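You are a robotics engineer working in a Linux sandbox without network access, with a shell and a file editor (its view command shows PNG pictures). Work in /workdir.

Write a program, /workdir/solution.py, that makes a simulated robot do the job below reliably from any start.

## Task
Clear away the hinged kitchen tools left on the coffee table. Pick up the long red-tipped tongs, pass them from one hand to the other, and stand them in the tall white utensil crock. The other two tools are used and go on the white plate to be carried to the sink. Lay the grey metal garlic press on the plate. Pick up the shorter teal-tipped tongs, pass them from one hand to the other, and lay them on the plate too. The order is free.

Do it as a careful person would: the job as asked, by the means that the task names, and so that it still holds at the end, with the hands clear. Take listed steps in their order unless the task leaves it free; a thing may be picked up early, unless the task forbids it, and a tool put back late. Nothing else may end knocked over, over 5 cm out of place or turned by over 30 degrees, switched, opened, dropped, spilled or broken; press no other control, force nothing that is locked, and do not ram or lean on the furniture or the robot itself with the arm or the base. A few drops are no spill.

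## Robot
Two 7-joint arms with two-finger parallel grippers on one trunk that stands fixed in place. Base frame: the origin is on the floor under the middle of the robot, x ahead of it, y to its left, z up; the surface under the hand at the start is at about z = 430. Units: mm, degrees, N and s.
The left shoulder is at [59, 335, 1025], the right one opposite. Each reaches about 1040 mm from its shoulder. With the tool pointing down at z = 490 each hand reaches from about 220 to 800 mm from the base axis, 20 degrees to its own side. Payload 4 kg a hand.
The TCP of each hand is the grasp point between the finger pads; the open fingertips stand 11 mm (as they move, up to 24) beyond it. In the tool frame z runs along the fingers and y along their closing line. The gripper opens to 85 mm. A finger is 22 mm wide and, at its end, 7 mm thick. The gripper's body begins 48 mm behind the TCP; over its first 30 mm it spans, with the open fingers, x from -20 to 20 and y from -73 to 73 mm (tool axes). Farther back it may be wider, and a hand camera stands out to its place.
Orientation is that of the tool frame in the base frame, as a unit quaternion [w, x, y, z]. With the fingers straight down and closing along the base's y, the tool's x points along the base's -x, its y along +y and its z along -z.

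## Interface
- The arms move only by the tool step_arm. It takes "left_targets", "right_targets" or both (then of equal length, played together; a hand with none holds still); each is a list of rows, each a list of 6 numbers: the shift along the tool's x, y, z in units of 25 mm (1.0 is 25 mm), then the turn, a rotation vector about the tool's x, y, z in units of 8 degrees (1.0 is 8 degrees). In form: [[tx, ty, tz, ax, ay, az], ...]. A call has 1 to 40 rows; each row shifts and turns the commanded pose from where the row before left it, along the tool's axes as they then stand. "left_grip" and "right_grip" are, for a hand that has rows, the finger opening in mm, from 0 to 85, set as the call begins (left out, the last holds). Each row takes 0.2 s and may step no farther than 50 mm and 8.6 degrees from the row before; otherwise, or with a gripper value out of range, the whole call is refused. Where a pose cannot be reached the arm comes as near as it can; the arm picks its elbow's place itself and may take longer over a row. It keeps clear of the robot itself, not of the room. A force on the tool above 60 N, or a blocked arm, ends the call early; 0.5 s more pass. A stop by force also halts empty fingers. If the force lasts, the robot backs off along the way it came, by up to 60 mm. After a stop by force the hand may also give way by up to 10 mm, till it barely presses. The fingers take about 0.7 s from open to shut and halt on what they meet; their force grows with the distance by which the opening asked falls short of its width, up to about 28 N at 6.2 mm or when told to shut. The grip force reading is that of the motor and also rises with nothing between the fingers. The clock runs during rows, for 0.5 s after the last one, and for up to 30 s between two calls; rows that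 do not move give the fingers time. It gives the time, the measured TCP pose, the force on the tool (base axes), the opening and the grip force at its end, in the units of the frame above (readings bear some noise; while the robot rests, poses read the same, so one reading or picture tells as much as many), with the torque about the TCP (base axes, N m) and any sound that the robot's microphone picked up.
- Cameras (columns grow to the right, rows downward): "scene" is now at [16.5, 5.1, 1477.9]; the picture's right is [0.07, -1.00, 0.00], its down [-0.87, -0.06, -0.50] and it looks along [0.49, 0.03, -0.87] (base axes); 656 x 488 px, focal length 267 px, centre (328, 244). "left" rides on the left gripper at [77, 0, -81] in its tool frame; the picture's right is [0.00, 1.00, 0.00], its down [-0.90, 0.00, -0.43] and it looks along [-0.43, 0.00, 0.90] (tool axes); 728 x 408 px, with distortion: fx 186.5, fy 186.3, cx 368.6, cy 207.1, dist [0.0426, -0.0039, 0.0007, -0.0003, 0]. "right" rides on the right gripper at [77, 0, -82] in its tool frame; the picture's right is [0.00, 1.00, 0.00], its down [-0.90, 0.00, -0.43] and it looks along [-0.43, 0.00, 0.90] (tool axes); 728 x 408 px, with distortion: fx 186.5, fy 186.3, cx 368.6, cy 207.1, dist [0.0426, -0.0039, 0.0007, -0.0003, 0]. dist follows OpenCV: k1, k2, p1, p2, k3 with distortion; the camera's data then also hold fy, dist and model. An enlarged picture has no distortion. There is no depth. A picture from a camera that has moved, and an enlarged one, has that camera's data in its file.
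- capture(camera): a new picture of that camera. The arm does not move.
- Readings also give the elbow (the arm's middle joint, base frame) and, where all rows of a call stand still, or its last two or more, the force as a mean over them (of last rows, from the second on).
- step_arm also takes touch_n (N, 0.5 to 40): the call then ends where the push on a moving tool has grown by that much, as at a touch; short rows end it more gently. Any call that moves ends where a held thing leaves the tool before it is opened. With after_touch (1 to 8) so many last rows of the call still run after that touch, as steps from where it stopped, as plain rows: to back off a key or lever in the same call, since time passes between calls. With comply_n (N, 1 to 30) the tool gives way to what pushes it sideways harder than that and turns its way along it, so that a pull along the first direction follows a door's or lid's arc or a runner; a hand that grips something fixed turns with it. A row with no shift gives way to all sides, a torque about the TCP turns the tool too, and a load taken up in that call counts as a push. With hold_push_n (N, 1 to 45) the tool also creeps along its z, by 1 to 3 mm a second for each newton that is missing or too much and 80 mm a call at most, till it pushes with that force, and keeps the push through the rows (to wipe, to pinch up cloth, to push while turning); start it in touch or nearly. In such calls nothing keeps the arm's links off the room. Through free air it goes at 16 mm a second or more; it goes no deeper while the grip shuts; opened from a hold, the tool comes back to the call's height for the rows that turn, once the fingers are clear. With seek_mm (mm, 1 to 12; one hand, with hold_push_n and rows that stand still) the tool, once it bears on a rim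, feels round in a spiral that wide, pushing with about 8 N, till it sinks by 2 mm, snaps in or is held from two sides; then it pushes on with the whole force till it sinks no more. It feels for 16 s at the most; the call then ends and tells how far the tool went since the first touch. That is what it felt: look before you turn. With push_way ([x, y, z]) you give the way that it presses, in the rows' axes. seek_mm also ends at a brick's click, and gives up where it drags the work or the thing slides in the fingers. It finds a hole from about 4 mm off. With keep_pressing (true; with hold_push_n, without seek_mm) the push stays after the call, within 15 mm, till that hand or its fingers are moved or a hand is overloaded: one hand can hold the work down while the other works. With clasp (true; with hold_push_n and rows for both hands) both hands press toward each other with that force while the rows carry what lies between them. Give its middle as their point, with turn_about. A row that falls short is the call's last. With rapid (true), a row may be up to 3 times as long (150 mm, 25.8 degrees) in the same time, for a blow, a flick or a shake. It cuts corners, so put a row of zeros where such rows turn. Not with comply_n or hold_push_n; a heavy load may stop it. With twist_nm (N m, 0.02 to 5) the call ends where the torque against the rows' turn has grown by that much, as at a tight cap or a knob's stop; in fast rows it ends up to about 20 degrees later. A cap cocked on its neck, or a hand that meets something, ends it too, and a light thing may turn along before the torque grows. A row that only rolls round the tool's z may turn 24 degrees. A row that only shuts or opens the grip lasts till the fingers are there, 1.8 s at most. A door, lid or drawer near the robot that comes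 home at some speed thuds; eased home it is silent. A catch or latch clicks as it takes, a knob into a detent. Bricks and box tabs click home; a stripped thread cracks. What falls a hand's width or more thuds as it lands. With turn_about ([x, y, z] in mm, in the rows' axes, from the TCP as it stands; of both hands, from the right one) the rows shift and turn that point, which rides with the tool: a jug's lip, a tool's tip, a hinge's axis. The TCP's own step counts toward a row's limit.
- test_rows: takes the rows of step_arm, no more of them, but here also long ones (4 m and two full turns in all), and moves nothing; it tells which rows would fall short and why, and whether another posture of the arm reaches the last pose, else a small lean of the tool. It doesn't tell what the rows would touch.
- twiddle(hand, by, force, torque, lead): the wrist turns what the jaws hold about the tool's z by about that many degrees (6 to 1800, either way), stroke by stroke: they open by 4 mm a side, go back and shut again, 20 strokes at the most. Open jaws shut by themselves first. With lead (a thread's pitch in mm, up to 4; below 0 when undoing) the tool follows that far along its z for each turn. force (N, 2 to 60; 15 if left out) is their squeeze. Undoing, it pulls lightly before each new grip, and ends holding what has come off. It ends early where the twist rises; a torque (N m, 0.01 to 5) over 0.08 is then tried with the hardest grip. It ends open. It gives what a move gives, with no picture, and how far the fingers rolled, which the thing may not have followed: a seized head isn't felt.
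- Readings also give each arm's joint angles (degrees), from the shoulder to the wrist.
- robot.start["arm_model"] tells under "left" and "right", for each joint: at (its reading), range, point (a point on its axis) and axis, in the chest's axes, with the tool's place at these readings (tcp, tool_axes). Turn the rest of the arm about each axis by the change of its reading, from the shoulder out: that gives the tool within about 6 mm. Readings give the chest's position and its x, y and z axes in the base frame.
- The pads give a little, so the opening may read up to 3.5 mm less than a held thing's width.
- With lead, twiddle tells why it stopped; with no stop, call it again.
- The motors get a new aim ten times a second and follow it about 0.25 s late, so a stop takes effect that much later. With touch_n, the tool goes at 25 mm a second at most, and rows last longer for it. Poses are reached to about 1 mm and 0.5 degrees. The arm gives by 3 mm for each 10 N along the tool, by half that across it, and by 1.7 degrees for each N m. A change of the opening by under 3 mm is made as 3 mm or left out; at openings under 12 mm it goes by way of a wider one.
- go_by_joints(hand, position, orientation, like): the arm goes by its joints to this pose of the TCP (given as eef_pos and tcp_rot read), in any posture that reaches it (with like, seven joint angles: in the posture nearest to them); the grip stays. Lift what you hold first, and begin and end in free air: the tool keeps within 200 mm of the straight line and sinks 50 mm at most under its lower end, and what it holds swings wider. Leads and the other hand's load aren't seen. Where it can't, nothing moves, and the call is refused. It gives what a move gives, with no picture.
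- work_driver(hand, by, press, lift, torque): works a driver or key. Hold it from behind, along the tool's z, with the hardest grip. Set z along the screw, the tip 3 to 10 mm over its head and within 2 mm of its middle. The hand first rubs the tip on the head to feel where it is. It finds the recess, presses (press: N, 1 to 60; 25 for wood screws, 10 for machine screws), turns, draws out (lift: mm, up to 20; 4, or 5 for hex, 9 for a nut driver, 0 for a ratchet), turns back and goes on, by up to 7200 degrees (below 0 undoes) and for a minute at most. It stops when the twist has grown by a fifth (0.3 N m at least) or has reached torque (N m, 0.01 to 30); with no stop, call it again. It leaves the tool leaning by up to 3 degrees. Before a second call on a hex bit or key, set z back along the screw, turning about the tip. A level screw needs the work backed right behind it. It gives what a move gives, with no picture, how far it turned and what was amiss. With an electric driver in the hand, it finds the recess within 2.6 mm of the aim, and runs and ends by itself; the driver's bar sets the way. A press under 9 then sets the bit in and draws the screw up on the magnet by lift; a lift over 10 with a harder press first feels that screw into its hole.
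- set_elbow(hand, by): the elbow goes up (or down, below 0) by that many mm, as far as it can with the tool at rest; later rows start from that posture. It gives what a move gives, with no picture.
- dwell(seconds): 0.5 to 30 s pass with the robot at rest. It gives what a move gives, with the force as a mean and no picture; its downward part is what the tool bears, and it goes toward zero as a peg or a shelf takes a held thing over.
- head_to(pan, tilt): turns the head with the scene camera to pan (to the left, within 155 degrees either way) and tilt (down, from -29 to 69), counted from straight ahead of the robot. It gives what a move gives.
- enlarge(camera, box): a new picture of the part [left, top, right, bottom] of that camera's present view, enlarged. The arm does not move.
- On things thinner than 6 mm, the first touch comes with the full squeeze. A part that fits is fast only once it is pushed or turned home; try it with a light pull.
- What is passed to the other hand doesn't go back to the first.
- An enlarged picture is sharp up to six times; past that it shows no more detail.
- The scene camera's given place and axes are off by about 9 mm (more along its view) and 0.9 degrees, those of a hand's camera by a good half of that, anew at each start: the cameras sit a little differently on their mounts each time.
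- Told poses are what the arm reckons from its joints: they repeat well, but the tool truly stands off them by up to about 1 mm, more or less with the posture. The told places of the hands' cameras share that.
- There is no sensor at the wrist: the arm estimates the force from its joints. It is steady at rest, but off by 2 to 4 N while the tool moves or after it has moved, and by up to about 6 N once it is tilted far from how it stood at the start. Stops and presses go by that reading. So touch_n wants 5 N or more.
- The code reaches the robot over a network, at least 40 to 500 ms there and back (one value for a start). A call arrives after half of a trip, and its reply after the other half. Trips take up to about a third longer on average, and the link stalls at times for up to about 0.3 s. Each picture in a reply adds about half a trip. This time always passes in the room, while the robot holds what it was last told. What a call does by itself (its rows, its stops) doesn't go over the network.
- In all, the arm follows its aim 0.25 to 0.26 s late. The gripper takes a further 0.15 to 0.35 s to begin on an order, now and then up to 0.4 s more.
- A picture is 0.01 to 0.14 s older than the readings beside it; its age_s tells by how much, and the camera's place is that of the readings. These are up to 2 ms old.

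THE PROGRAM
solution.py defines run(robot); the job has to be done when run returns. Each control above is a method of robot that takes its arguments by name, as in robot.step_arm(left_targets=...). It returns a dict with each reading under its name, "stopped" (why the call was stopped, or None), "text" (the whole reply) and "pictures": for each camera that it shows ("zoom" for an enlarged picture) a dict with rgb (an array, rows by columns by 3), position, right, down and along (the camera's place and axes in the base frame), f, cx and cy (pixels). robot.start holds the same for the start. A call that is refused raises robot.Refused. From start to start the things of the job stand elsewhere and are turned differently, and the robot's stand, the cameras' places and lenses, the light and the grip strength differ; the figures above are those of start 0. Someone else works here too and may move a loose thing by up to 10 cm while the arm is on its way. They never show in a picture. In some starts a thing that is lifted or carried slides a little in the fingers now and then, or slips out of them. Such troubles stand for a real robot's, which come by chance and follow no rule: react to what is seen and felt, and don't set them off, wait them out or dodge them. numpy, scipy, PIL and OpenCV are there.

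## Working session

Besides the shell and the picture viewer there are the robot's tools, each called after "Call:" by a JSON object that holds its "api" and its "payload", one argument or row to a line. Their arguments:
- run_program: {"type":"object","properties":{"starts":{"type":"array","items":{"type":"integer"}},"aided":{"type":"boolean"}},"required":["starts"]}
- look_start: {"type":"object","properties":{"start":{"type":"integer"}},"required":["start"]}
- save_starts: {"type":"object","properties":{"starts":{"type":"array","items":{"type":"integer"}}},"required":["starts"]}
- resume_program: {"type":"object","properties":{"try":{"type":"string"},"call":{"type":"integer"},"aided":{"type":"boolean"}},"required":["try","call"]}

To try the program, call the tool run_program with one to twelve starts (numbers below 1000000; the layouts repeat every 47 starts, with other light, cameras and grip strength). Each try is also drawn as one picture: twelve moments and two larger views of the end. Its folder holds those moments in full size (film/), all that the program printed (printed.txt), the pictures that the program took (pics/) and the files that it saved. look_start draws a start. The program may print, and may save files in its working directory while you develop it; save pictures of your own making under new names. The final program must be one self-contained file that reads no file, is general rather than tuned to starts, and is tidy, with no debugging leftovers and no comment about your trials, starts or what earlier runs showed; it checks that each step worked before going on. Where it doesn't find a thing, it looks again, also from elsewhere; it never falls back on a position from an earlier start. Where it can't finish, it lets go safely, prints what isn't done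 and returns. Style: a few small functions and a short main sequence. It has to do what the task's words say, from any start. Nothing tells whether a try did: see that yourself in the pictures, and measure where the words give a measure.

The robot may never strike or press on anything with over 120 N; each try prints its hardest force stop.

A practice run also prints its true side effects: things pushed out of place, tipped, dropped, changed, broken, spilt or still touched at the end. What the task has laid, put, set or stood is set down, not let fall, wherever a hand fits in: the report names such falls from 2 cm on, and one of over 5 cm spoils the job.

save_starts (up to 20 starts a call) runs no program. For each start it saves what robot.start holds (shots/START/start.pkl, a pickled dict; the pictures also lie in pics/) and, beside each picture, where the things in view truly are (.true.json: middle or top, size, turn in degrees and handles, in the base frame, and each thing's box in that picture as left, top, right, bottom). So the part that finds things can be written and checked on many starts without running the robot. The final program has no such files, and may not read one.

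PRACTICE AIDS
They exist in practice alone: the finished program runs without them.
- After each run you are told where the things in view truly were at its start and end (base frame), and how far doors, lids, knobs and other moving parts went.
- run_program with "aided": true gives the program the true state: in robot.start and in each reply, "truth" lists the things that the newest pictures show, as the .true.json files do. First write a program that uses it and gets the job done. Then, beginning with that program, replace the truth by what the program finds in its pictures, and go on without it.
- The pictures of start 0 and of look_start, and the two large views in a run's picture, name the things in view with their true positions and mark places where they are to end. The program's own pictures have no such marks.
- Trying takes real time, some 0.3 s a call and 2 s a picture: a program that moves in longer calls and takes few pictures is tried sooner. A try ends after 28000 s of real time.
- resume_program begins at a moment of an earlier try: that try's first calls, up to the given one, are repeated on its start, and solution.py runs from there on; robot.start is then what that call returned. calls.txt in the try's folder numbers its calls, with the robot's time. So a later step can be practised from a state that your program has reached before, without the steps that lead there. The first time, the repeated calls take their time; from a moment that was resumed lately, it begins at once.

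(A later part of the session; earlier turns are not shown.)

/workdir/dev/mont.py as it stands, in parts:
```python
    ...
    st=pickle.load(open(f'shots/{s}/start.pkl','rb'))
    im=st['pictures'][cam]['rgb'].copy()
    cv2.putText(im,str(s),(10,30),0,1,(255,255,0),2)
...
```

View /workdir/dev/m.png

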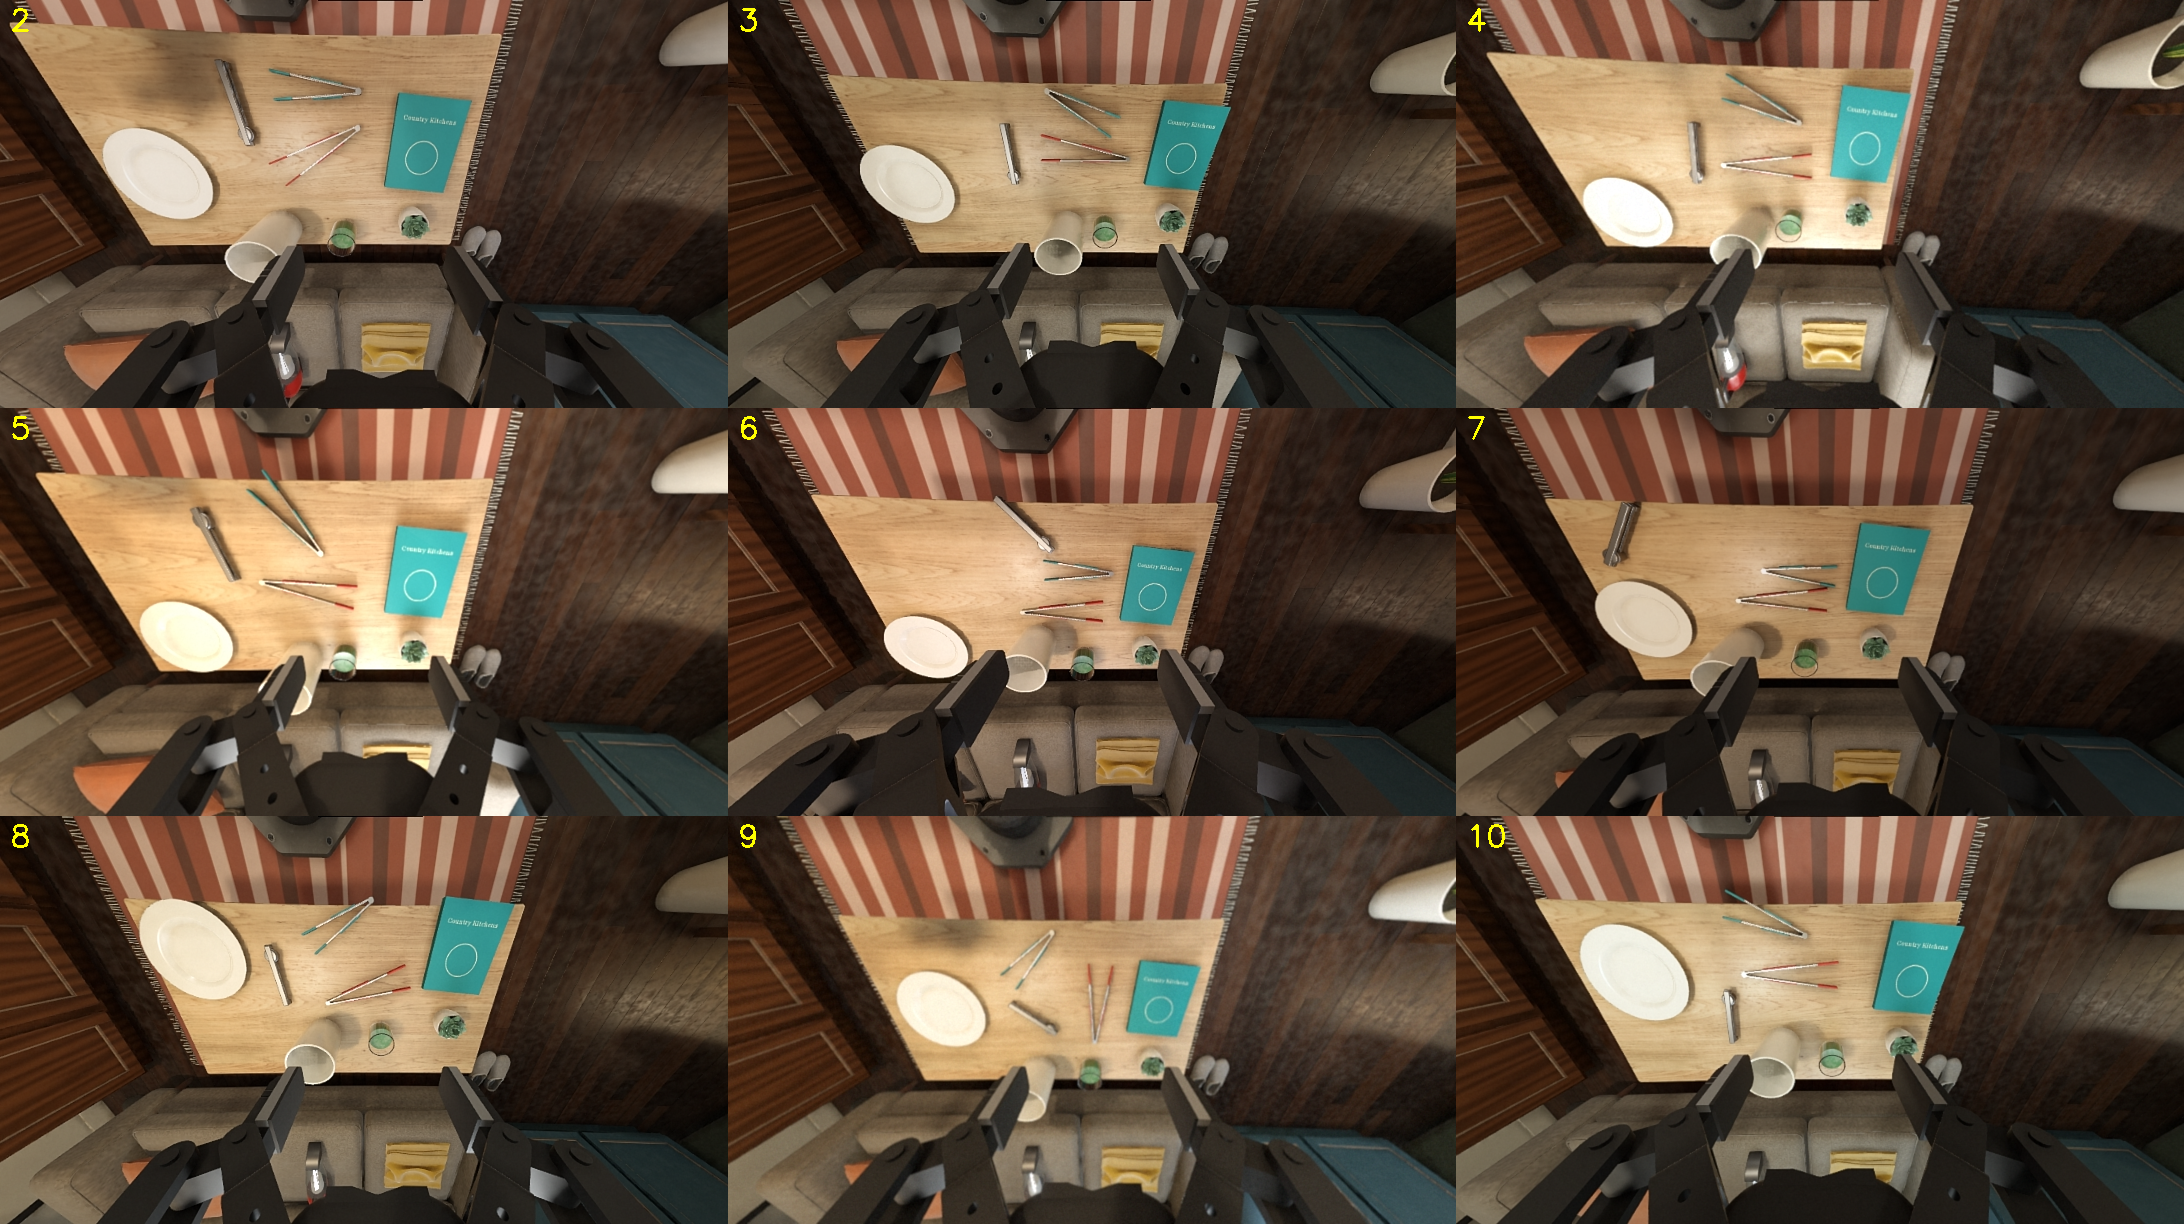

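Call:
{"api": "save_starts", "payload": {
  "starts": [20,21,22,23,24,25,26,27,28,29,30,31,32,33,34,35,36,37,38,39]
}}

```text
shots/20: start.pkl, pics/000_scene.true.json, pics/000_right.true.json, pics/000_left.true.json
shots/21: start.pkl, pics/000_scene.true.json, pics/000_right.true.json, pics/000_left.true.json
shots/22: start.pkl, pics/000_scene.true.json, pics/000_right.true.json, pics/000_left.true.json
shots/23: start.pkl, pics/000_scene.true.json, pics/000_right.true.json, pics/000_left.true.json
shots/24: start.pkl, pics/000_scene.true.json, pics/000_right.true.json, pics/000_left.true.json
shots/25: start.pkl, pics/000_scene.true.json, pics/000_right.true.json, pics/000_left.true.json
shots/26: start.pkl, pics/000_scene.true.json, pics/000_right.true.json, pics/000_left.true.json
shots/27: start.pkl, pics/000_scene.true.json, pics/000_right.true.json, pics/000_left.true.json
shots/28: start.pkl, pics/000_scene.true.json, pics/000_right.true.json, pics/000_left.true.json
shots/29: start.pkl, pics/000_scene.true.json, pics/000_right.true.json, pics/000_left.true.json
shots/30: start.pkl, pics/000_scene.true.json, pics/000_right.true.json, pics/000_left.true.json
shots/31: start.pkl, pics/000_scene.true.json, pics/000_right.true.json, pics/000_left.true.json
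shots/32: start.pkl, pics/000_scene.true.json, pics/000_right.true.json, pics/000_left.true.json
shots/33: start.pkl, pics/000_scene.true.json, pics/000_right.true.json, pics/000_left.true.json
shots/34: start.pkl, pics/000_scene.true.json, pics/000_right.true.json, pics/000_left.true.json
shots/35: start.pkl, pics/000_scene.true.json, pics/000_right.true.json, pics/000_left.true.json
shots/36: start.pkl, pics/000_scene.true.json, pics/000_right.true.json, pics/000_left.true.json
shots/37: start.pkl, pics/000_scene.true.json, pics/000_right.true.json, pics/000_left.true.json
shots/38: start.pkl, pics/000_scene.true.json, pics/000_right.true.json, pics/000_left.true.json
shots/39: start.pkl, pics/000_scene.true.json, pics/000_right.true.json, pics/000_left.true.json
```

Call:
{"api": "save_starts", "payload": {
  "starts": [40,41,42,43,44,45,46]
}}

```text
shots/40: start.pkl, pics/000_scene.true.json, pics/000_right.true.json, pics/000_left.true.json
shots/41: start.pkl, pics/000_scene.true.json, pics/000_right.true.json, pics/000_left.true.json
shots/42: start.pkl, pics/000_scene.true.json, pics/000_right.true.json, pics/000_left.true.json
shots/43: start.pkl, pics/000_scene.true.json, pics/000_right.true.json, pics/000_left.true.json
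shots/44: start.pkl, pics/000_scene.true.json, pics/000_right.true.json, pics/000_left.true.json
shots/45: start.pkl, pics/000_scene.true.json, pics/000_right.true.json, pics/000_left.true.json
shots/46: start.pkl, pics/000_scene.true.json, pics/000_right.true.json, pics/000_left.true.json
```

```bash
cd /workdir; cat > dev/common.py <<'E'
import json,glob,pickle,numpy as np,cv2
from PIL import Image
def truth(s):
    th={}
    for f in glob.glob(f'/workdir/shots/{s}/pics/*.true.json'):
        for t in json.load(open(f))['things']: th[t['name']]=t
    return th
def start(s): return pickle.load(open(f'/workdir/shots/{s}/start.pkl','rb'))
def project(p,P):
    d=P-p['position']; x=d@p['right']; y=d@p['down']; z=d@p['along']
    z=np.maximum(z,1e-3); x=x/z; y=y/z
    if 'dist' in p:
        k1,k2,p1,p2,k3=p['dist']; r=np.minimum(x*x+y*y,8); g=1+k1*r+k2*r*r+k3*r**3
        x,y=x*g+2*p1*x*y+p2*(r+2*x*x), y*g+p1*(r+2*y*y)+2*p2*x*y
    return np.stack([p['f']*x+p['cx'],p.get('fy',p['f'])*y+p['cy']],-1)
def ortho(p,z=439,res=2.0,x0=330,x1=1080,y0=-520,y1=680):
    X,Y=np.meshgrid(np.arange(x1,x0,-res),np.arange(y1,y0,-res),indexing='ij')
    uv=project(p,np.stack([X,Y,np.full_like(X,z)],-1)).astype(np.float32)
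    return cv2.remap(p['rgb'],uv[...,0],uv[...,1],cv2.INTER_CUBIC)
E
cat > dev/o.py <<'E'
import sys; sys.path.insert(0,'/workdir/dev')
from common import *
cam=sys.argv[1]; ids=[int(a) for a in sys.argv[2:]]
ims=[]
for s in ids:
    im=ortho(start(s)['pictures'][cam],res=2.5)
    cv2.putText(im,str(s),(10,30),0,1,(255,255,0),2); ims.append(im)
while len(ims)%4: ims.append(ims[0]*0)
Image.fromarray(np.vstack([np.hstack(ims[i:i+4]) for i in range(0,len(ims),4)])).save('/workdir/dev/m.png')
E
python3 dev/o.py left $(seq 0 23); cp dev/m.png dev/m1.png; python3 dev/o.py left $(seq 24 46); 
python3 - <<'E'
import sys; sys.path.insert(0,'/workdir/dev')
from common import *
for s in range(47):
    t=truth(s)
    print(s,*[f"{n[:6]}:{t[n]['centre'][0]:.0f},{t[n]['centre'][1]:.0f},{t[n]['centre'][2]:.0f} y{t[n]['yaw']:.0f} t{t[n]['tilt']}" if n in t else '-' for n in ['kitchen tongs','pastry tongs','garlic press','serving plate','utensil crock']],sep=' | ')
E
```

```text
0 | kitche:689,161,439 y111 t1 | pastry:507,40,439 y-94 t1 | garlic:676,-44,442 y-107 t0 | servin:549,-264,442 y-87 t0 | utensi:870,-4,515 y-73 t0
1 | kitche:629,226,439 y-172 t1 | pastry:729,322,439 y177 t1 | garlic:611,51,442 y90 t0 | servin:699,-190,442 y-31 t0 | utensi:914,154,515 y10 t0
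2 | kitche:632,237,439 y-151 t1 | pastry:489,248,439 y177 t1 | garlic:518,60,442 y94 t0 | servin:693,-191,442 y17 t0 | utensi:859,90,515 y118 t0
3 | kitche:619,281,439 y174 t1 | pastry:479,278,439 y-25 t1 | garlic:611,62,442 y90 t0 | servin:713,-258,442 y-88 t0 | utensi:859,209,515 y-172 t0
4 | kitche:605,212,439 y0 t1 | pastry:476,221,439 y157 t1 | garlic:592,17,442 y78 t0 | servin:791,-242,442 y-49 t0 | utensi:823,152,515 y177 t0
5 | kitche:670,152,439 y-11 t1 | pastry:520,124,439 y130 t1 | garlic:573,-58,442 y-79 t0 | servin:842,-234,442 y6 t0 | utensi:922,103,515 y11 t0
6 | kitche:718,175,439 y0 t1 | pastry:616,233,439 y178 t1 | garlic:486,103,442 y136 t0 | servin:869,-282,442 y177 t0 | utensi:847,84,515 y-49 t0
7 | kitche:705,168,439 y0 t1 | pastry:630,224,439 y-5 t1 | garlic:556,-202,442 y52 t0 | servin:791,-234,442 y-98 t0 | utensi:878,30,515 y34 t0
8 | kitche:636,238,439 y18 t1 | pastry:481,180,439 y-149 t1 | garlic:610,-9,442 y-84 t0 | servin:555,-214,442 y113 t0 | utensi:810,96,515 y80 t0
9 | kitche:672,300,439 y86 t1 | pastry:533,132,439 y-137 t1 | garlic:710,112,442 y142 t0 | servin:688,-168,442 y-83 t0 | utensi:929,94,515 y2 t0
10 | kitche:631,273,439 y-1 t1 | pastry:528,224,439 y161 t1 | garlic:770,85,442 y-97 t0 | servin:654,-131,442 y-151 t0 | utensi:874,224,515 y-42 t0
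11 | kitche:707,223,439 y-1 t1 | pastry:451,207,439 y45 t1 | garlic:521,42,442 y-55 t0 | servin:579,-186,442 y-81 t0 | utensi:854,158,515 y-146 t0
12 | kitche:580,180,439 y156 t1 | pastry:446,156,439 y0 t1 | garlic:724,85,442 y-16 t0 | servin:598,-268,442 y-77 t0 | utensi:874,-161,515 y45 t0
13 | kitche:565,292,439 y81 t1 | pastry:504,138,439 y85 t1 | garlic:611,2,442 y90 t0 | servin:702,-218,442 y-128 t0 | utensi:770,143,515 y109 t0
14 | kitche:760,175,439 y0 t1 | pastry:547,267,439 y54 t1 | garlic:768,-45,442 y86 t0 | servin:651,-269,442 y-138 t0 | utensi:889,88,515 y-159 t0
15 | kitche:705,235,439 y0 t1 | pastry:549,241,439 y-59 t1 | garlic:865,75,442 y47 t0 | servin:593,-138,442 y-1 t0 | utensi:950,-137,515 y87 t0
16 | kitche:655,330,439 y0 t1 | pastry:562,289,439 y-8 t1 | garlic:475,152,442 y-163 t0 | servin:627,-154,442 y-36 t0 | utensi:859,248,515 y-128 t0
17 | kitche:658,198,439 y6 t1 | pastry:477,295,439 y-176 t1 | garlic:497,91,437 y89 t6 | servin:639,-154,442 y98 t0 | utensi:882,33,515 y-100 t0
18 | kitche:610,298,439 y-156 t1 | pastry:487,250,439 y-178 t1 | garlic:526,76,442 y-104 t0 | servin:595,-163,442 y72 t0 | utensi:849,103,515 y162 t0
19 | kitche:664,214,439 y-173 t1 | pastry:523,124,439 y-18 t1 | garlic:685,-30,442 y78 t0 | servin:621,-219,442 y7 t0 | utensi:817,109,515 y1 t0
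20 | kitche:665,265,439 y-177 t1 | pastry:496,290,439 y-44 t1 | garlic:489,110,437 y115 t7 | servin:560,-147,442 y127 t0 | utensi:911,33,515 y120 t0
21 | kitche:774,154,439 y-87 t1 | pastry:725,253,439 y86 t1 | garlic:606,-25,442 y-67 t0 | servin:820,-257,442 y-94 t0 | utensi:798,4,515 y46 t0
22 | kitche:594,311,439 y-174 t1 | pastry:490,286,439 y-8 t1 | garlic:561,60,442 y90 t0 | servin:657,-179,442 y18 t0 | utensi:763,191,515 y-155 t0
23 | kitche:649,238,439 y-1 t1 | pastry:416,283,439 y-11 t1 | garlic:511,60,442 y90 t0 | servin:661,-169,442 y109 t0 | utensi:825,126,515 y153 t0
24 | kitche:629,201,439 y-169 t1 | pastry:469,230,439 y-14 t1 | garlic:486,25,442 y-127 t0 | servin:601,-225,442 y82 t0 | utensi:896,-30,515 y92 t0
25 | kitche:738,225,439 y0 t1 | pastry:599,258,439 y97 t1 | garlic:868,-92,442 y-46 t0 | servin:603,-208,442 y-98 t0 | utensi:907,120,515 y-41 t0
26 | kitche:609,174,439 y-18 t1 | pastry:498,206,439 y0 t1 | garlic:590,10,442 y90 t0 | servin:643,-208,442 y-142 t0 | utensi:913,-55,515 y-14 t0
27 | kitche:636,265,439 y172 t1 | pastry:509,242,439 y6 t1 | garlic:638,12,442 y-18 t0 | servin:694,-236,442 y9 t0 | utensi:940,32,515 y7 t0
28 | kitche:633,254,439 y-28 t1 | pastry:471,175,439 y-157 t1 | garlic:630,17,442 y-49 t0 | servin:541,-223,442 y-108 t0 | utensi:814,94,515 y-110 t0
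29 | kitche:732,175,439 y0 t1 | pastry:549,149,439 y172 t1 | garlic:666,-38,442 y101 t0 | servin:634,-271,442 y92 t0 | utensi:880,31,515 y-51 t0
30 | kitche:709,286,439 y-14 t1 | pastry:466,327,439 y-109 t1 | garlic:429,123,442 y-165 t0 | servin:559,-176,442 y-152 t0 | utensi:862,88,515 y15 t0
31 | kitche:777,262,439 y1 t1 | pastry:516,328,439 y-92 t1 | garlic:678,226,442 y163 t0 | servin:659,-175,442 y-29 t0 | utensi:920,86,515 y3 t0
32 | kitche:794,117,439 y-5 t1 | pastry:604,57,439 y-15 t1 | garlic:650,-111,442 y-91 t0 | servin:700,-295,442 y0 t0 | utensi:913,-213,515 y-174 t0
33 | kitche:748,206,439 y11 t1 | pastry:486,283,439 y28 t1 | garlic:493,73,442 y54 t0 | servin:749,-212,442 y31 t0 | utensi:902,149,515 y105 t0
34 | kitche:679,275,439 y0 t1 | pastry:494,187,439 y106 t1 | garlic:543,-60,442 y26 t0 | servin:779,-197,442 y171 t0 | utensi:880,59,515 y-2 t0
35 | kitche:741,173,439 y-79 t1 | pastry:421,291,439 y156 t2 | garlic:536,-3,442 y-101 t0 | servin:520,-212,442 y-87 t0 | utensi:787,-45,515 y137 t0
36 | kitche:667,191,439 y-164 t1 | pastry:483,222,439 y-19 t1 | garlic:542,-11,442 y-106 t0 | servin:704,-203,442 y-92 t0 | utensi:866,93,515 y-11 t0
37 | kitche:598,262,439 y-6 t1 | pastry:448,167,439 y-3 t1 | garlic:501,-43,442 y176 t0 | servin:868,-218,442 y108 t0 | utensi:802,124,515 y-96 t0
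38 | kitche:618,286,439 y-7 t1 | pastry:479,99,439 y168 t1 | garlic:657,106,442 y-79 t0 | servin:771,-141,442 y81 t0 | utensi:905,183,515 y64 t0
39 | kitche:712,163,439 y158 t1 | pastry:583,205,439 y-165 t1 | garlic:496,-31,437 y94 t6 | servin:820,-266,442 y-161 t0 | utensi:896,89,515 y24 t0
40 | kitche:774,162,439 y91 t1 | pastry:550,65,439 y158 t1 | garlic:708,22,442 y152 t0 | servin:676,-208,442 y89 t0 | utensi:939,-72,515 y157 t0
41 | kitche:765,180,439 y179 t1 | pastry:525,197,439 y126 t1 | garlic:558,0,442 y72 t0 | servin:616,-292,442 y-103 t0 | utensi:896,-42,515 y-153 t0
42 | kitche:739,181,439 y-175 t1 | pastry:528,53,439 y14 t1 | garlic:663,33,442 y4 t0 | servin:667,-236,442 y-89 t0 | utensi:865,24,515 y95 t0
43 | kitche:655,185,439 y168 t1 | pastry:453,-49,439 y-6 t1 | garlic:611,-58,442 y90 t0 | servin:728,-254,442 y87 t0 | utensi:858,36,515 y-115 t0
44 | kitche:707,229,439 y0 t1 | pastry:546,247,439 y-159 t1 | garlic:509,50,442 y-144 t0 | servin:650,-208,442 y0 t0 | utensi:873,-134,515 y77 t0
45 | kitche:633,160,439 y90 t1 | pastry:548,334,439 y-116 t1 | garlic:618,43,442 y-68 t0 | servin:560,-226,442 y-159 t0 | utensi:914,106,515 y145 t0
46 | kitche:664,267,439 y-88 t1 | pastry:466,207,439 y9 t1 | garlic:501,-13,442 y-102 t0 | servin:663,-204,442 y95 t0 | utensi:807,80,515 y-126 t0
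```

View /workdir/dev/m1.png

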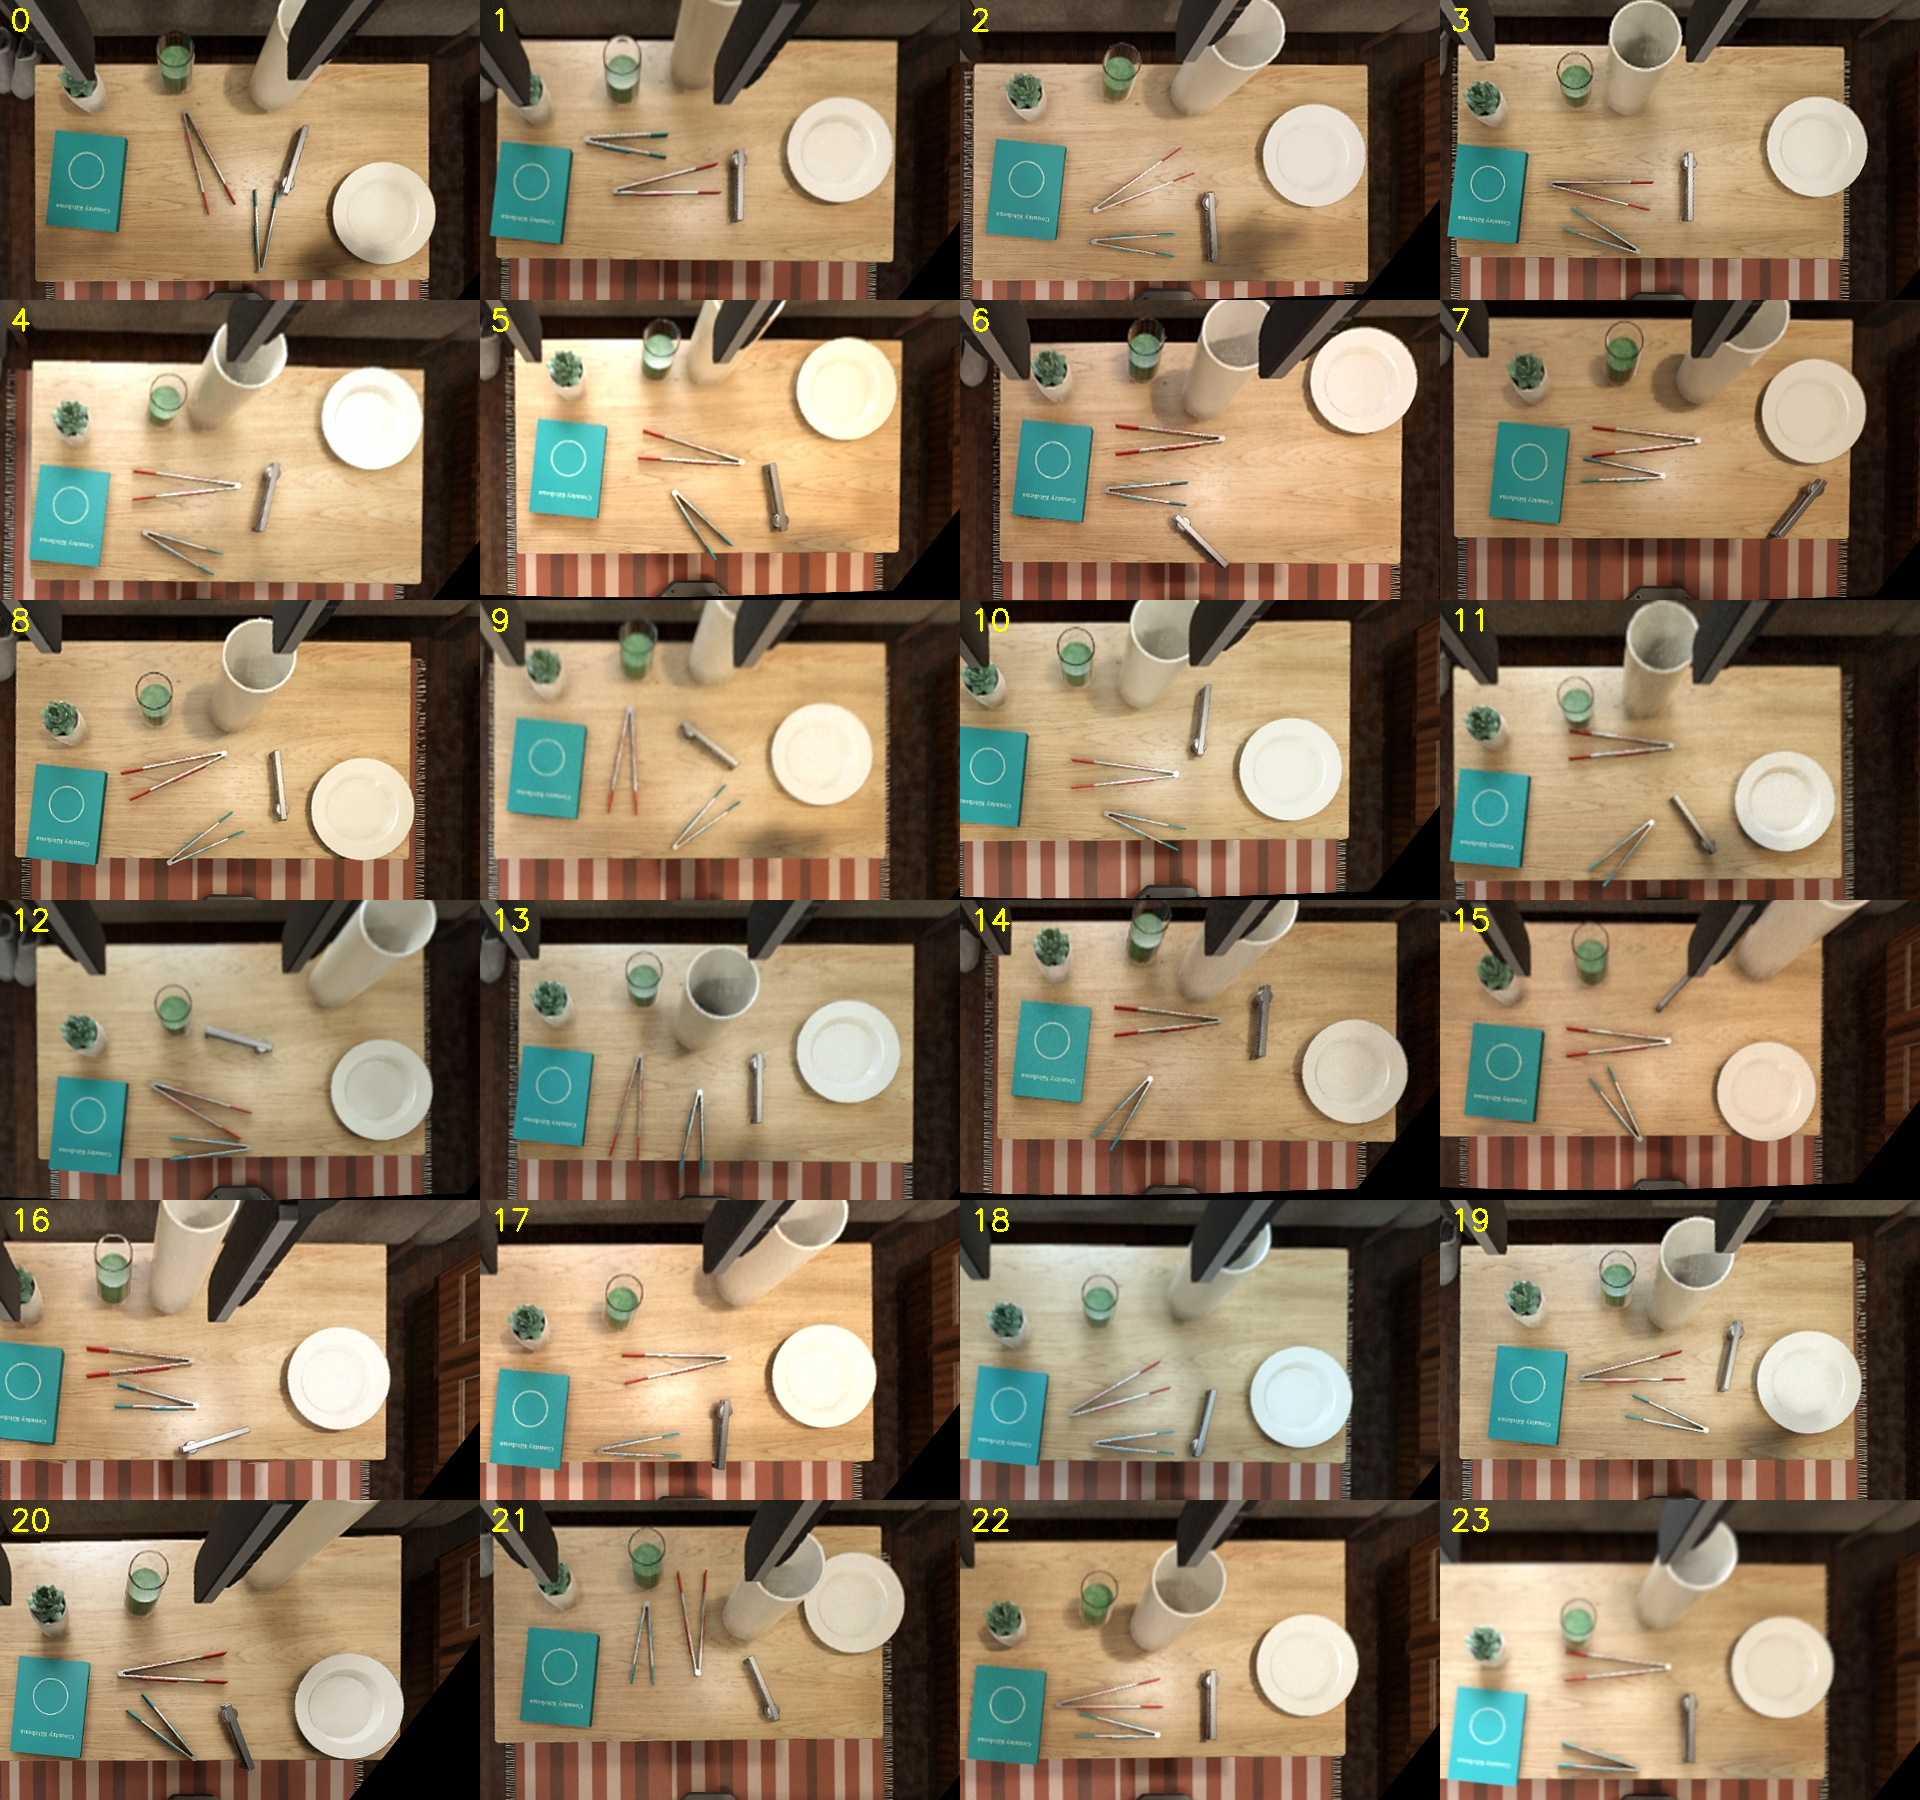

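View /workdir/dev/m.png

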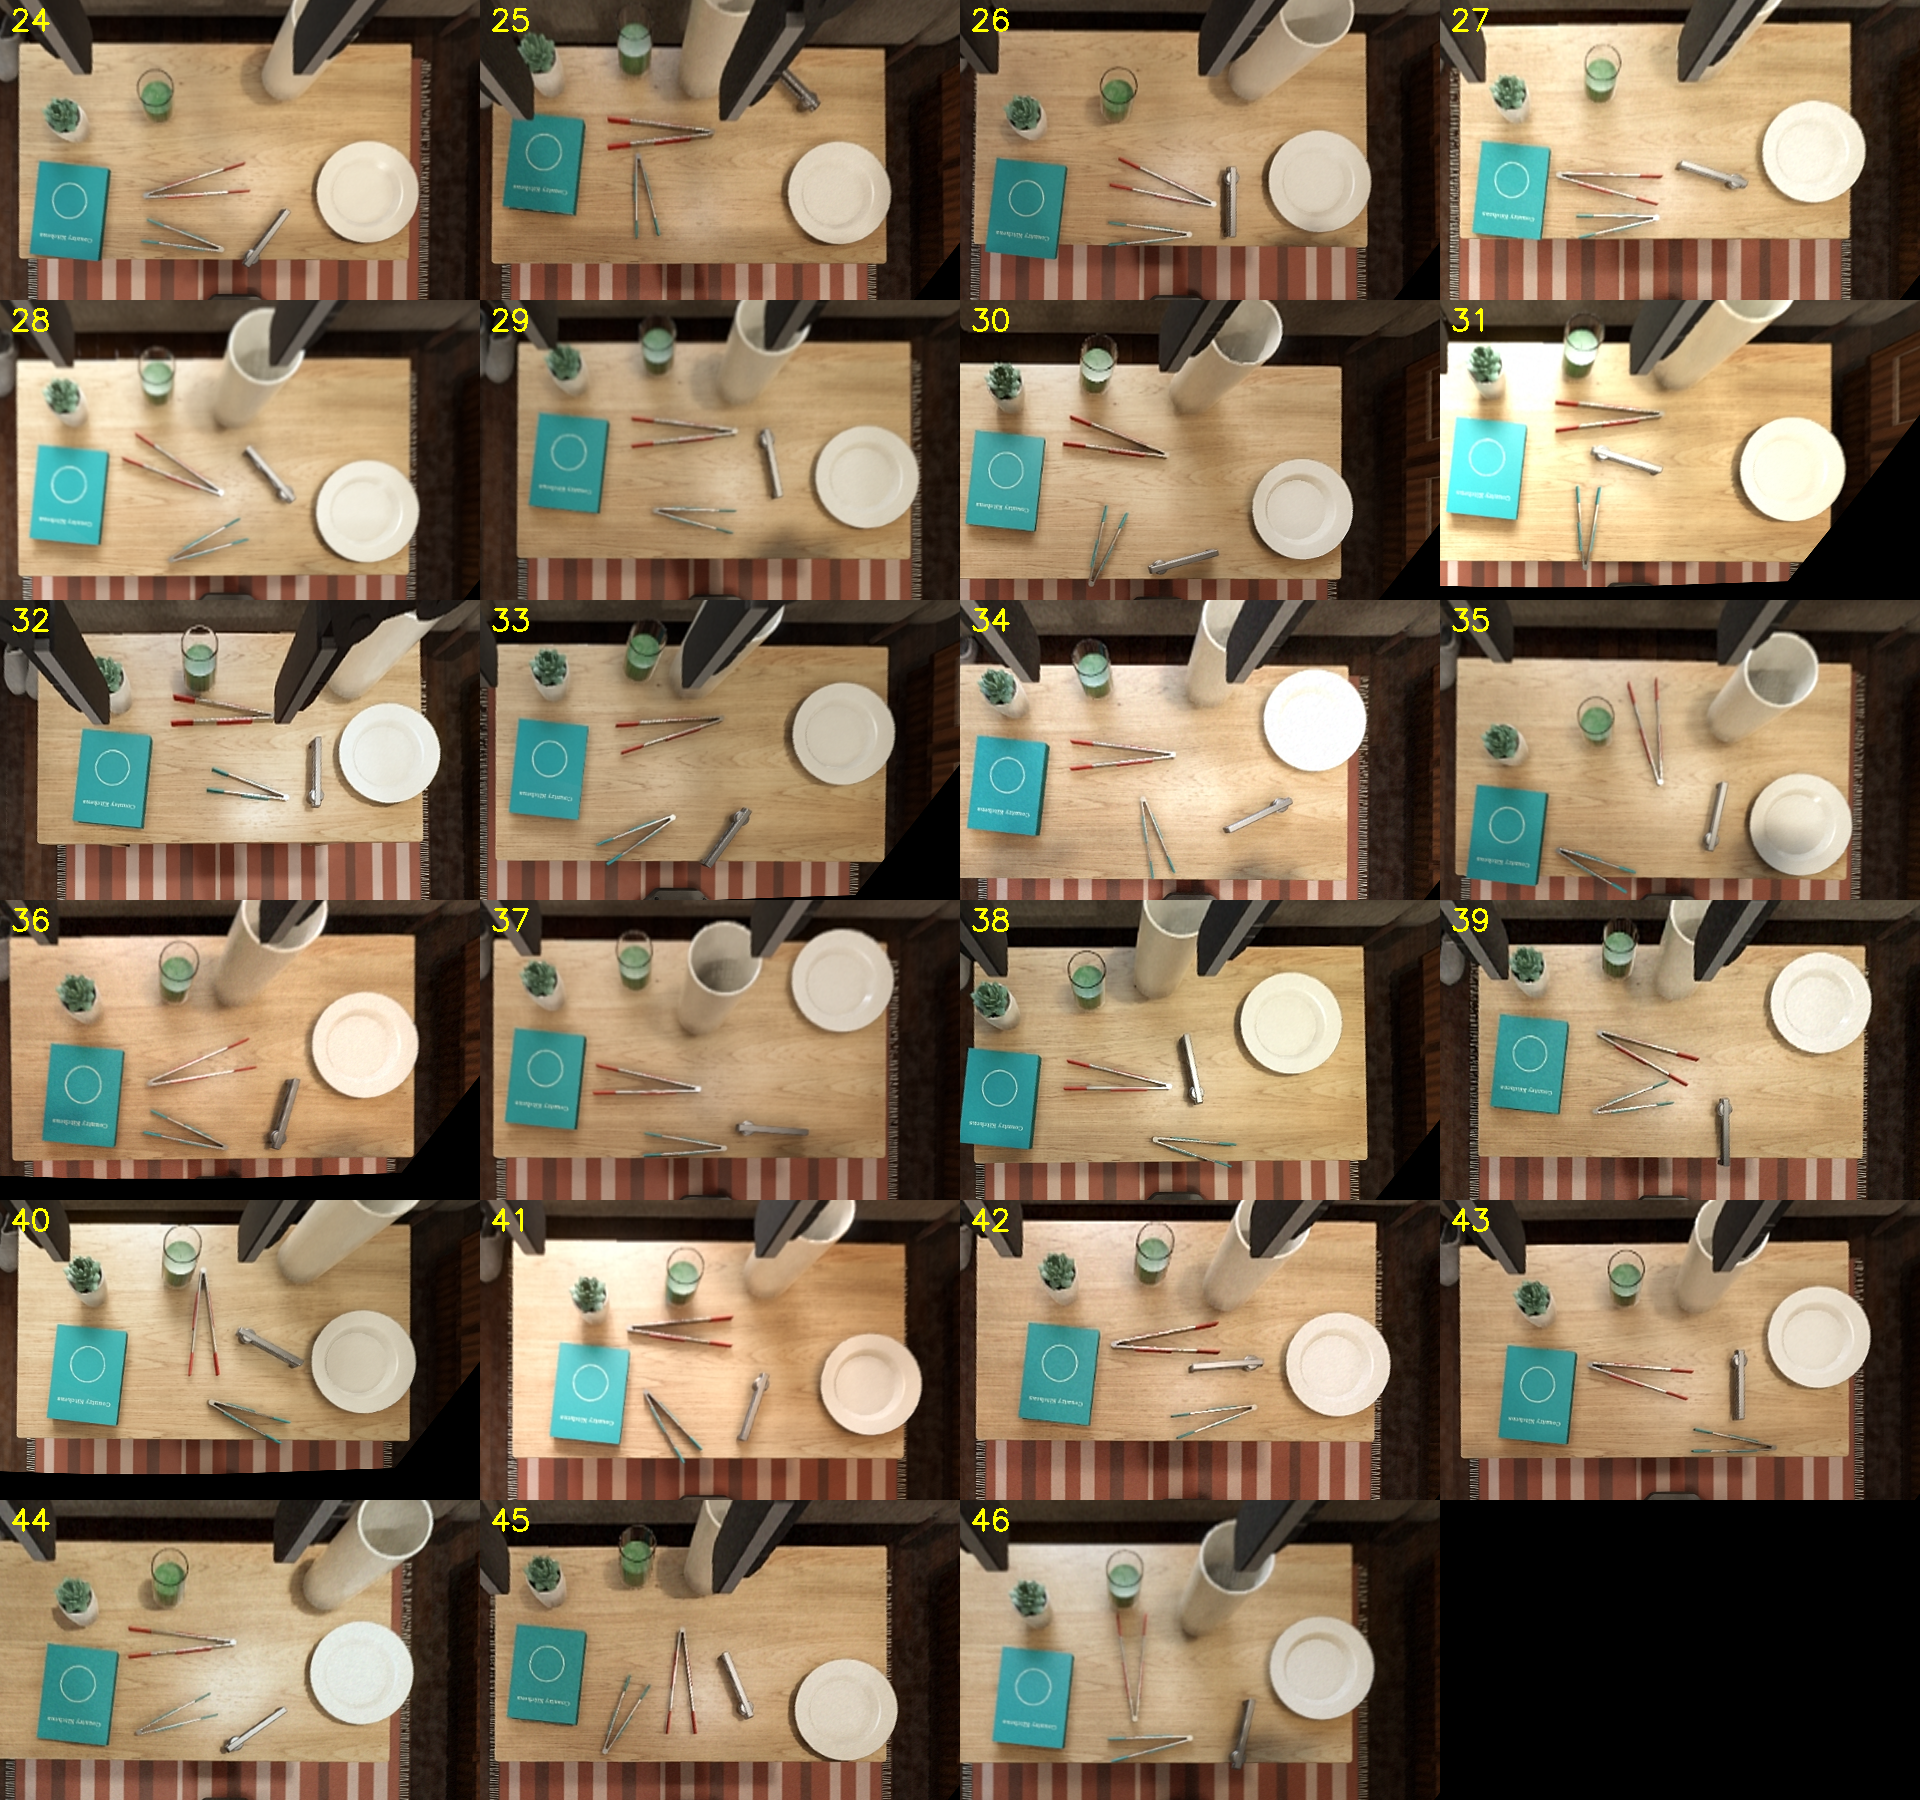

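```bash
cd /workdir; cat > dev/base.py <<'E'
import numpy as np, cv2, time, pickle
from scipy.spatial.transform import Rotation as Rot
from PIL import Image
class B:
    def __init__(s,robot): s.r=robot; s.st=robot.start; s.n=0
    def pose(s,h):
        q=s.st[h+'_tcp_rot']; return np.array(s.st[h+'_eef_pos'],float),Rot.from_quat([*q[1:],q[0]]).as_matrix()
    def rows(s,h,p,R,step=35,turn=7.5,n=None):
        p0,R0=s.pose(h); rv=Rot.from_matrix(R0.T@R).as_rotvec()
        n=n or max(1,int(np.ceil(max(np.linalg.norm(p-p0)/step,np.degrees(np.linalg.norm(rv))/turn))))
        out=[];Rc=R0
        for i in range(n):
            out.append([*(Rc.T@(p-p0)/n/25),*(np.degrees(rv)/n/8)]); Rc=Rc@Rot.from_rotvec(rv/n).as_matrix()
        return [[float(v) for v in r] for r in out]
    def rep(s,h,tag,t0):
        st=s.st
        print(tag,h,'t',st['clock'],'pos',st[h+'_eef_pos'],'F',st[h+'_ft_force'],'M',st[h+'_moment'],'gap',st[h+'_finger_gap'],st[h+'_gripper_force'],'q',st[h+'_joint angles'],'stop',st['stopped'],'pics',list(st.get('pictures',{})),'real',round(time.time()-t0,1))
    def go(s,h,p,R,grip=None,step=35,**k):
        rows=s.rows(h,np.array(p,float),R,step)
        while rows:
            a={h+'_targets':rows[:40]}; rows=rows[40:]
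            if grip is not None: a[h+'_grip']=grip
            t0=time.time(); s.st=s.r.step_arm(**a,**k); s.rep(h,'go %s'%np.round(p),t0)
    def grip(s,h,g,n=1):
        t0=time.time(); s.st=s.r.step_arm(**{h+'_targets':[[0]*6]*n,h+'_grip':g}); s.rep(h,'grip %s'%g,t0)
    def joints(s,h,p,R,**k):
        q=Rot.from_matrix(R).as_quat(); t0=time.time()
        s.st=s.r.go_by_joints(hand=h,position=[float(v) for v in p],orientation=[float(q[3]),*map(float,q[:3])],**k); s.rep(h,'joints',t0)
def down(az,tilt=0):
    """tool x (camera side) toward azimuth az; tilt>0 leans the wrist away from the camera side"""
    a=np.radians(az); x=np.array([np.cos(a),np.sin(a),0]); z=np.array([0,0,-1.])
    R=np.stack([x,np.cross(z,x),z],1)
    return R@Rot.from_euler('y',tilt,degrees=True).as_matrix()
def proj(p,P):
    d=np.array(P,float)-p['position']; x=d@p['right']; y=d@p['down']; z=d@p['along']; x=x/z;y=y/z
    if 'dist' in p:
        k1,k2,p1,p2,k3=p['dist']; r=x*x+y*y; g=1+k1*r+k2*r*r
        x,y=x*g+2*p1*x*y+p2*(r+2*x*x), y*g+p1*(r+2*y*y)+2*p2*x*y
    return np.stack([p['f']*x+p['cx'],p.get('fy',p['f'])*y+p['cy']],-1)
E
cat dev/base.py > solution.py; cat >> solution.py <<'E'
def run(robot):
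    b=B(robot)
    print(robot.start.keys()); print(robot.start.get('truth'))
    b.go('left',[560,170,600],down(180))
    print(b.st['text'])
    r=robot.capture(camera='left'); print(r.keys(), r['text']); pic=r['pictures']['left']
    for P,w in(([632,237,439],110),([489,248,439],110),([518,60,442],90)):
        u,v=proj(pic,P); t0=time.time()
        z=robot.enlarge(camera='left',box=[int(u-w),int(max(0,v-w*.7)),int(u+w),int(v+w*.7)])
        print({k:(v.shape if k=='rgb' else v) for k,v in z['pictures']['zoom'].items()},time.time()-t0)
    # red tongs, start 2
    yaw=-151; ax=np.radians(yaw+90-7); d=np.array([np.cos(ax),np.sin(ax),0])
    print(b.st.get('truth'))
    hinge=np.array([632,237,439.])-125*np.array([np.cos(np.radians(yaw+90)),np.sin(np.radians(yaw+90)),0])
    g=hinge+140*d; R=down(yaw+90-7+360)
    t=robot.test_rows(left_targets=b.rows('left',g+[0,0,100],R)); print(t['text'],t.keys())
    b.go('left',g+[0,0,100],R)
    robot.capture(camera='left')
    b.go('left',g+[0,0,19],R)
    robot.capture(camera='left')
    for o in (60,50,40,30,20,10,0): b.grip('left',o)
    robot.capture(camera='left')
    b.go('left',g+[0,0,120],R)
    robot.capture(camera='left')
    b.go('right',[520,-120,620],down(90,-70)@Rot.from_euler('z',0,degrees=True).as_matrix())
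    robot.capture(camera='right')
    print(b.st['text']); print(b.st.get('truth'))
E
```

```text
(no output)
```

Call:
{"api": "run_program", "payload": {
  "starts": [2],
  "aided": true
}}

```text
start 2: the program ran to its end; ended at 20 s after 22 calls; force stops 0; side effects: none; picture: runs/005_start2/film.png
truly, at the start (base frame, mm): kitchen tongs middle [632.0, 237.0, 439.0], turned -151.0 degrees; utensil crock middle [859.0, 90.0, 515.0], turned 118.0 degrees; garlic press middle [518.0, 60.0, 442.0], turned 94.0 degrees; serving plate middle [693.0, -191.0, 442.0], turned 17.0 degrees; pastry tongs middle [489.0, 248.0, 439.0], turned 177.0 degrees
truly, at the end (base frame, mm): kitchen tongs middle [632.0, 237.0, 439.0], turned -151.0 degrees; utensil crock middle [859.0, 90.0, 515.0], turned 118.0 degrees; garlic press middle [518.0, 60.0, 442.0], turned 94.0 degrees; serving plate middle [693.0, -191.0, 442.0], turned 17.0 degrees; pastry tongs middle [489.0, 248.0, 439.0], turned 177.0 degrees; kitchen tongs arm middle [602.0, 219.0, 439.0], turned to -0.0 degrees (shut 0.0, open 14.0); garlic press lever middle [536.0, 61.0, 457.0], turned to -0.0 degrees (shut 0.0, open 150.0); pastry tongs arm middle [460.0, 247.0, 439.0], turned to -0.0 degrees (shut 0.0, open 14.0); jar candle middle [867.0, 290.0, 475.0], turned 0.0 degrees; book Country Kitchens middle [607.0, 510.0, 442.0], turned 84.0 degrees; succulent middle [817.0, 500.0, 482.0], turned 0.0 degrees
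truly, parts that move: kitchen tongs arm turns from 0 (shut) to 14 (open) degrees: -0 at the start, -0 to -0 on the way, -0 at the end; garlic press lever turns from 0 (shut) to 150 (open) degrees: -0 at the start, -0 to -0 on the way, -0 at the end; pastry tongs arm turns from 0 (shut) to 14 (open) degrees: -0 at the start, -0 to -0 on the way, -0 at the end
ft_moment: [0.23, -0.27, -0.13]
left_finger_gap: 0.0
left_gripper_force: 28.6
left_joint angles: [49.2, 90.3, 67.9, 85.0, -88.5, 68.1, -175.2]
left_elbow: [341.8, 16.9, 1017.3]
right_eef_pos: [566.5, -143.8, 737.2]
right_tcp_rot: [0.213, 0.306, 0.903, -0.213]
right_ft_force: [-1.0, -2.2, 0.9]
right_moment: [0.47, -0.08, 0.33]
right_finger_gap: 85.1
right_gripper_force: 0.1
right_joint angles: [36.5, 59.1, -4.0, 83.9, 46.9, 56.4, 70.2]
right_elbow: [353.2, -120.0, 1240.9]
right hand out of reach, approached as far as the arm can: row 8 (row 8: the arm would meet the other arm; short by 16.0 mm and 7.0 degrees)
right joints allow a turn about the tool's z of: [60.0, -110.0]
chest position: [-0.2, -0.0, 1024.8]
chest axes: [[1.0, 0.0, 0.0], [0.0, 1.0, 0.0], [0.0, 0.0, 1.0]]
head pan, tilt: [-6.0, 62.7]
[{'name': 'kitchen tongs', 'centre': [632.0, 237.0, 439.0], 'size': [45.0, 265.0, 18.0], 'yaw': -151.0, 'tilt': 1, 'foot_top_z': [429.0, 449.0]}, {'name': 'utensil crock', 'centre': [859.0, 90.0, 515.0], 'size': [132.0, 132.0, 170.0], 'yaw': 118.0, 'tilt': 0, 'foot_top_z': [430.0, 600.0]}, {'name': 'garlic press', 'centre': [518.0, 60.0, 442.0], 'size': [36.0, 172.0, 25.0], 'yaw': 94.0, 'tilt': 0, 'foot_top_z': [430.0, 455.0]}, {'name': 'serving plate', 'centre': [693.0, -191.0, 442.0], 'size': [250.0, 250.0, 24.0], 'yaw': 17.0, 'tilt': 0, 'foot_top_z': [430.0, 454.0]}, {'name': 'pastry tongs', 'centre': [489.0, 248.0,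 439.0], 'size': [37.0, 205.0, 18.0], 'yaw': 177.0, 'tilt': 1, 'foot_top_z': [429.0, 449.0]}, {'name': 'kitchen tongs arm', 'centre': [602.0, 219.0, 439.0], 'moves': 'turns', 'axis': [-0.01, -0.01, 1.0], 'pivot': [559.0, 340.0, 439.0], 'now': -0.0, 'shut_open': [0.0, 14.0]}, {'name': 'garlic press lever', 'centre': [536.0, 61.0, 457.0], 'moves': 'turns', 'axis': [-0.07, 1.0, 0.0], 'pivot': [600.0, 66.0, 456.0], 'now': -0.0, 'shut_open': [0.0, 150.0]}, {'name': 'pastry tongs arm', 'centre': [460.0, 247.0, 439.0], 'moves': 'turns', 'axis': [-0.02, 0.0, 1.0], 'pivot': [482.0, 344.0, 439.0], 'now': -0.0, 'shut_open': [0.0, 14.0]}, {'name': 'jar candle', 'centre': [867.0, 290.0, 475.0], 'size': [80.0, 80.0, 90.0], 'yaw': 0.0, 'tilt': 0, 'foot_top_z': [430.0, 520.0]}, {'name': 'book Country Kitchens', 'centre': [607.0, 510.0, 442.0], 'size': [170.0, 230.0, 24.0], 'yaw': 84.0, 'tilt': 0, 'foot_top_z': [430.0, 454.0]}, {'name': 'succulent', 'centre': [817.0, 500.0, 482.0], 'size': [84.0, 84.0, 105.0], 'yaw': 0.0, 'tilt': 0, 'foot_top_z': [430.0, 535.0]}]
```

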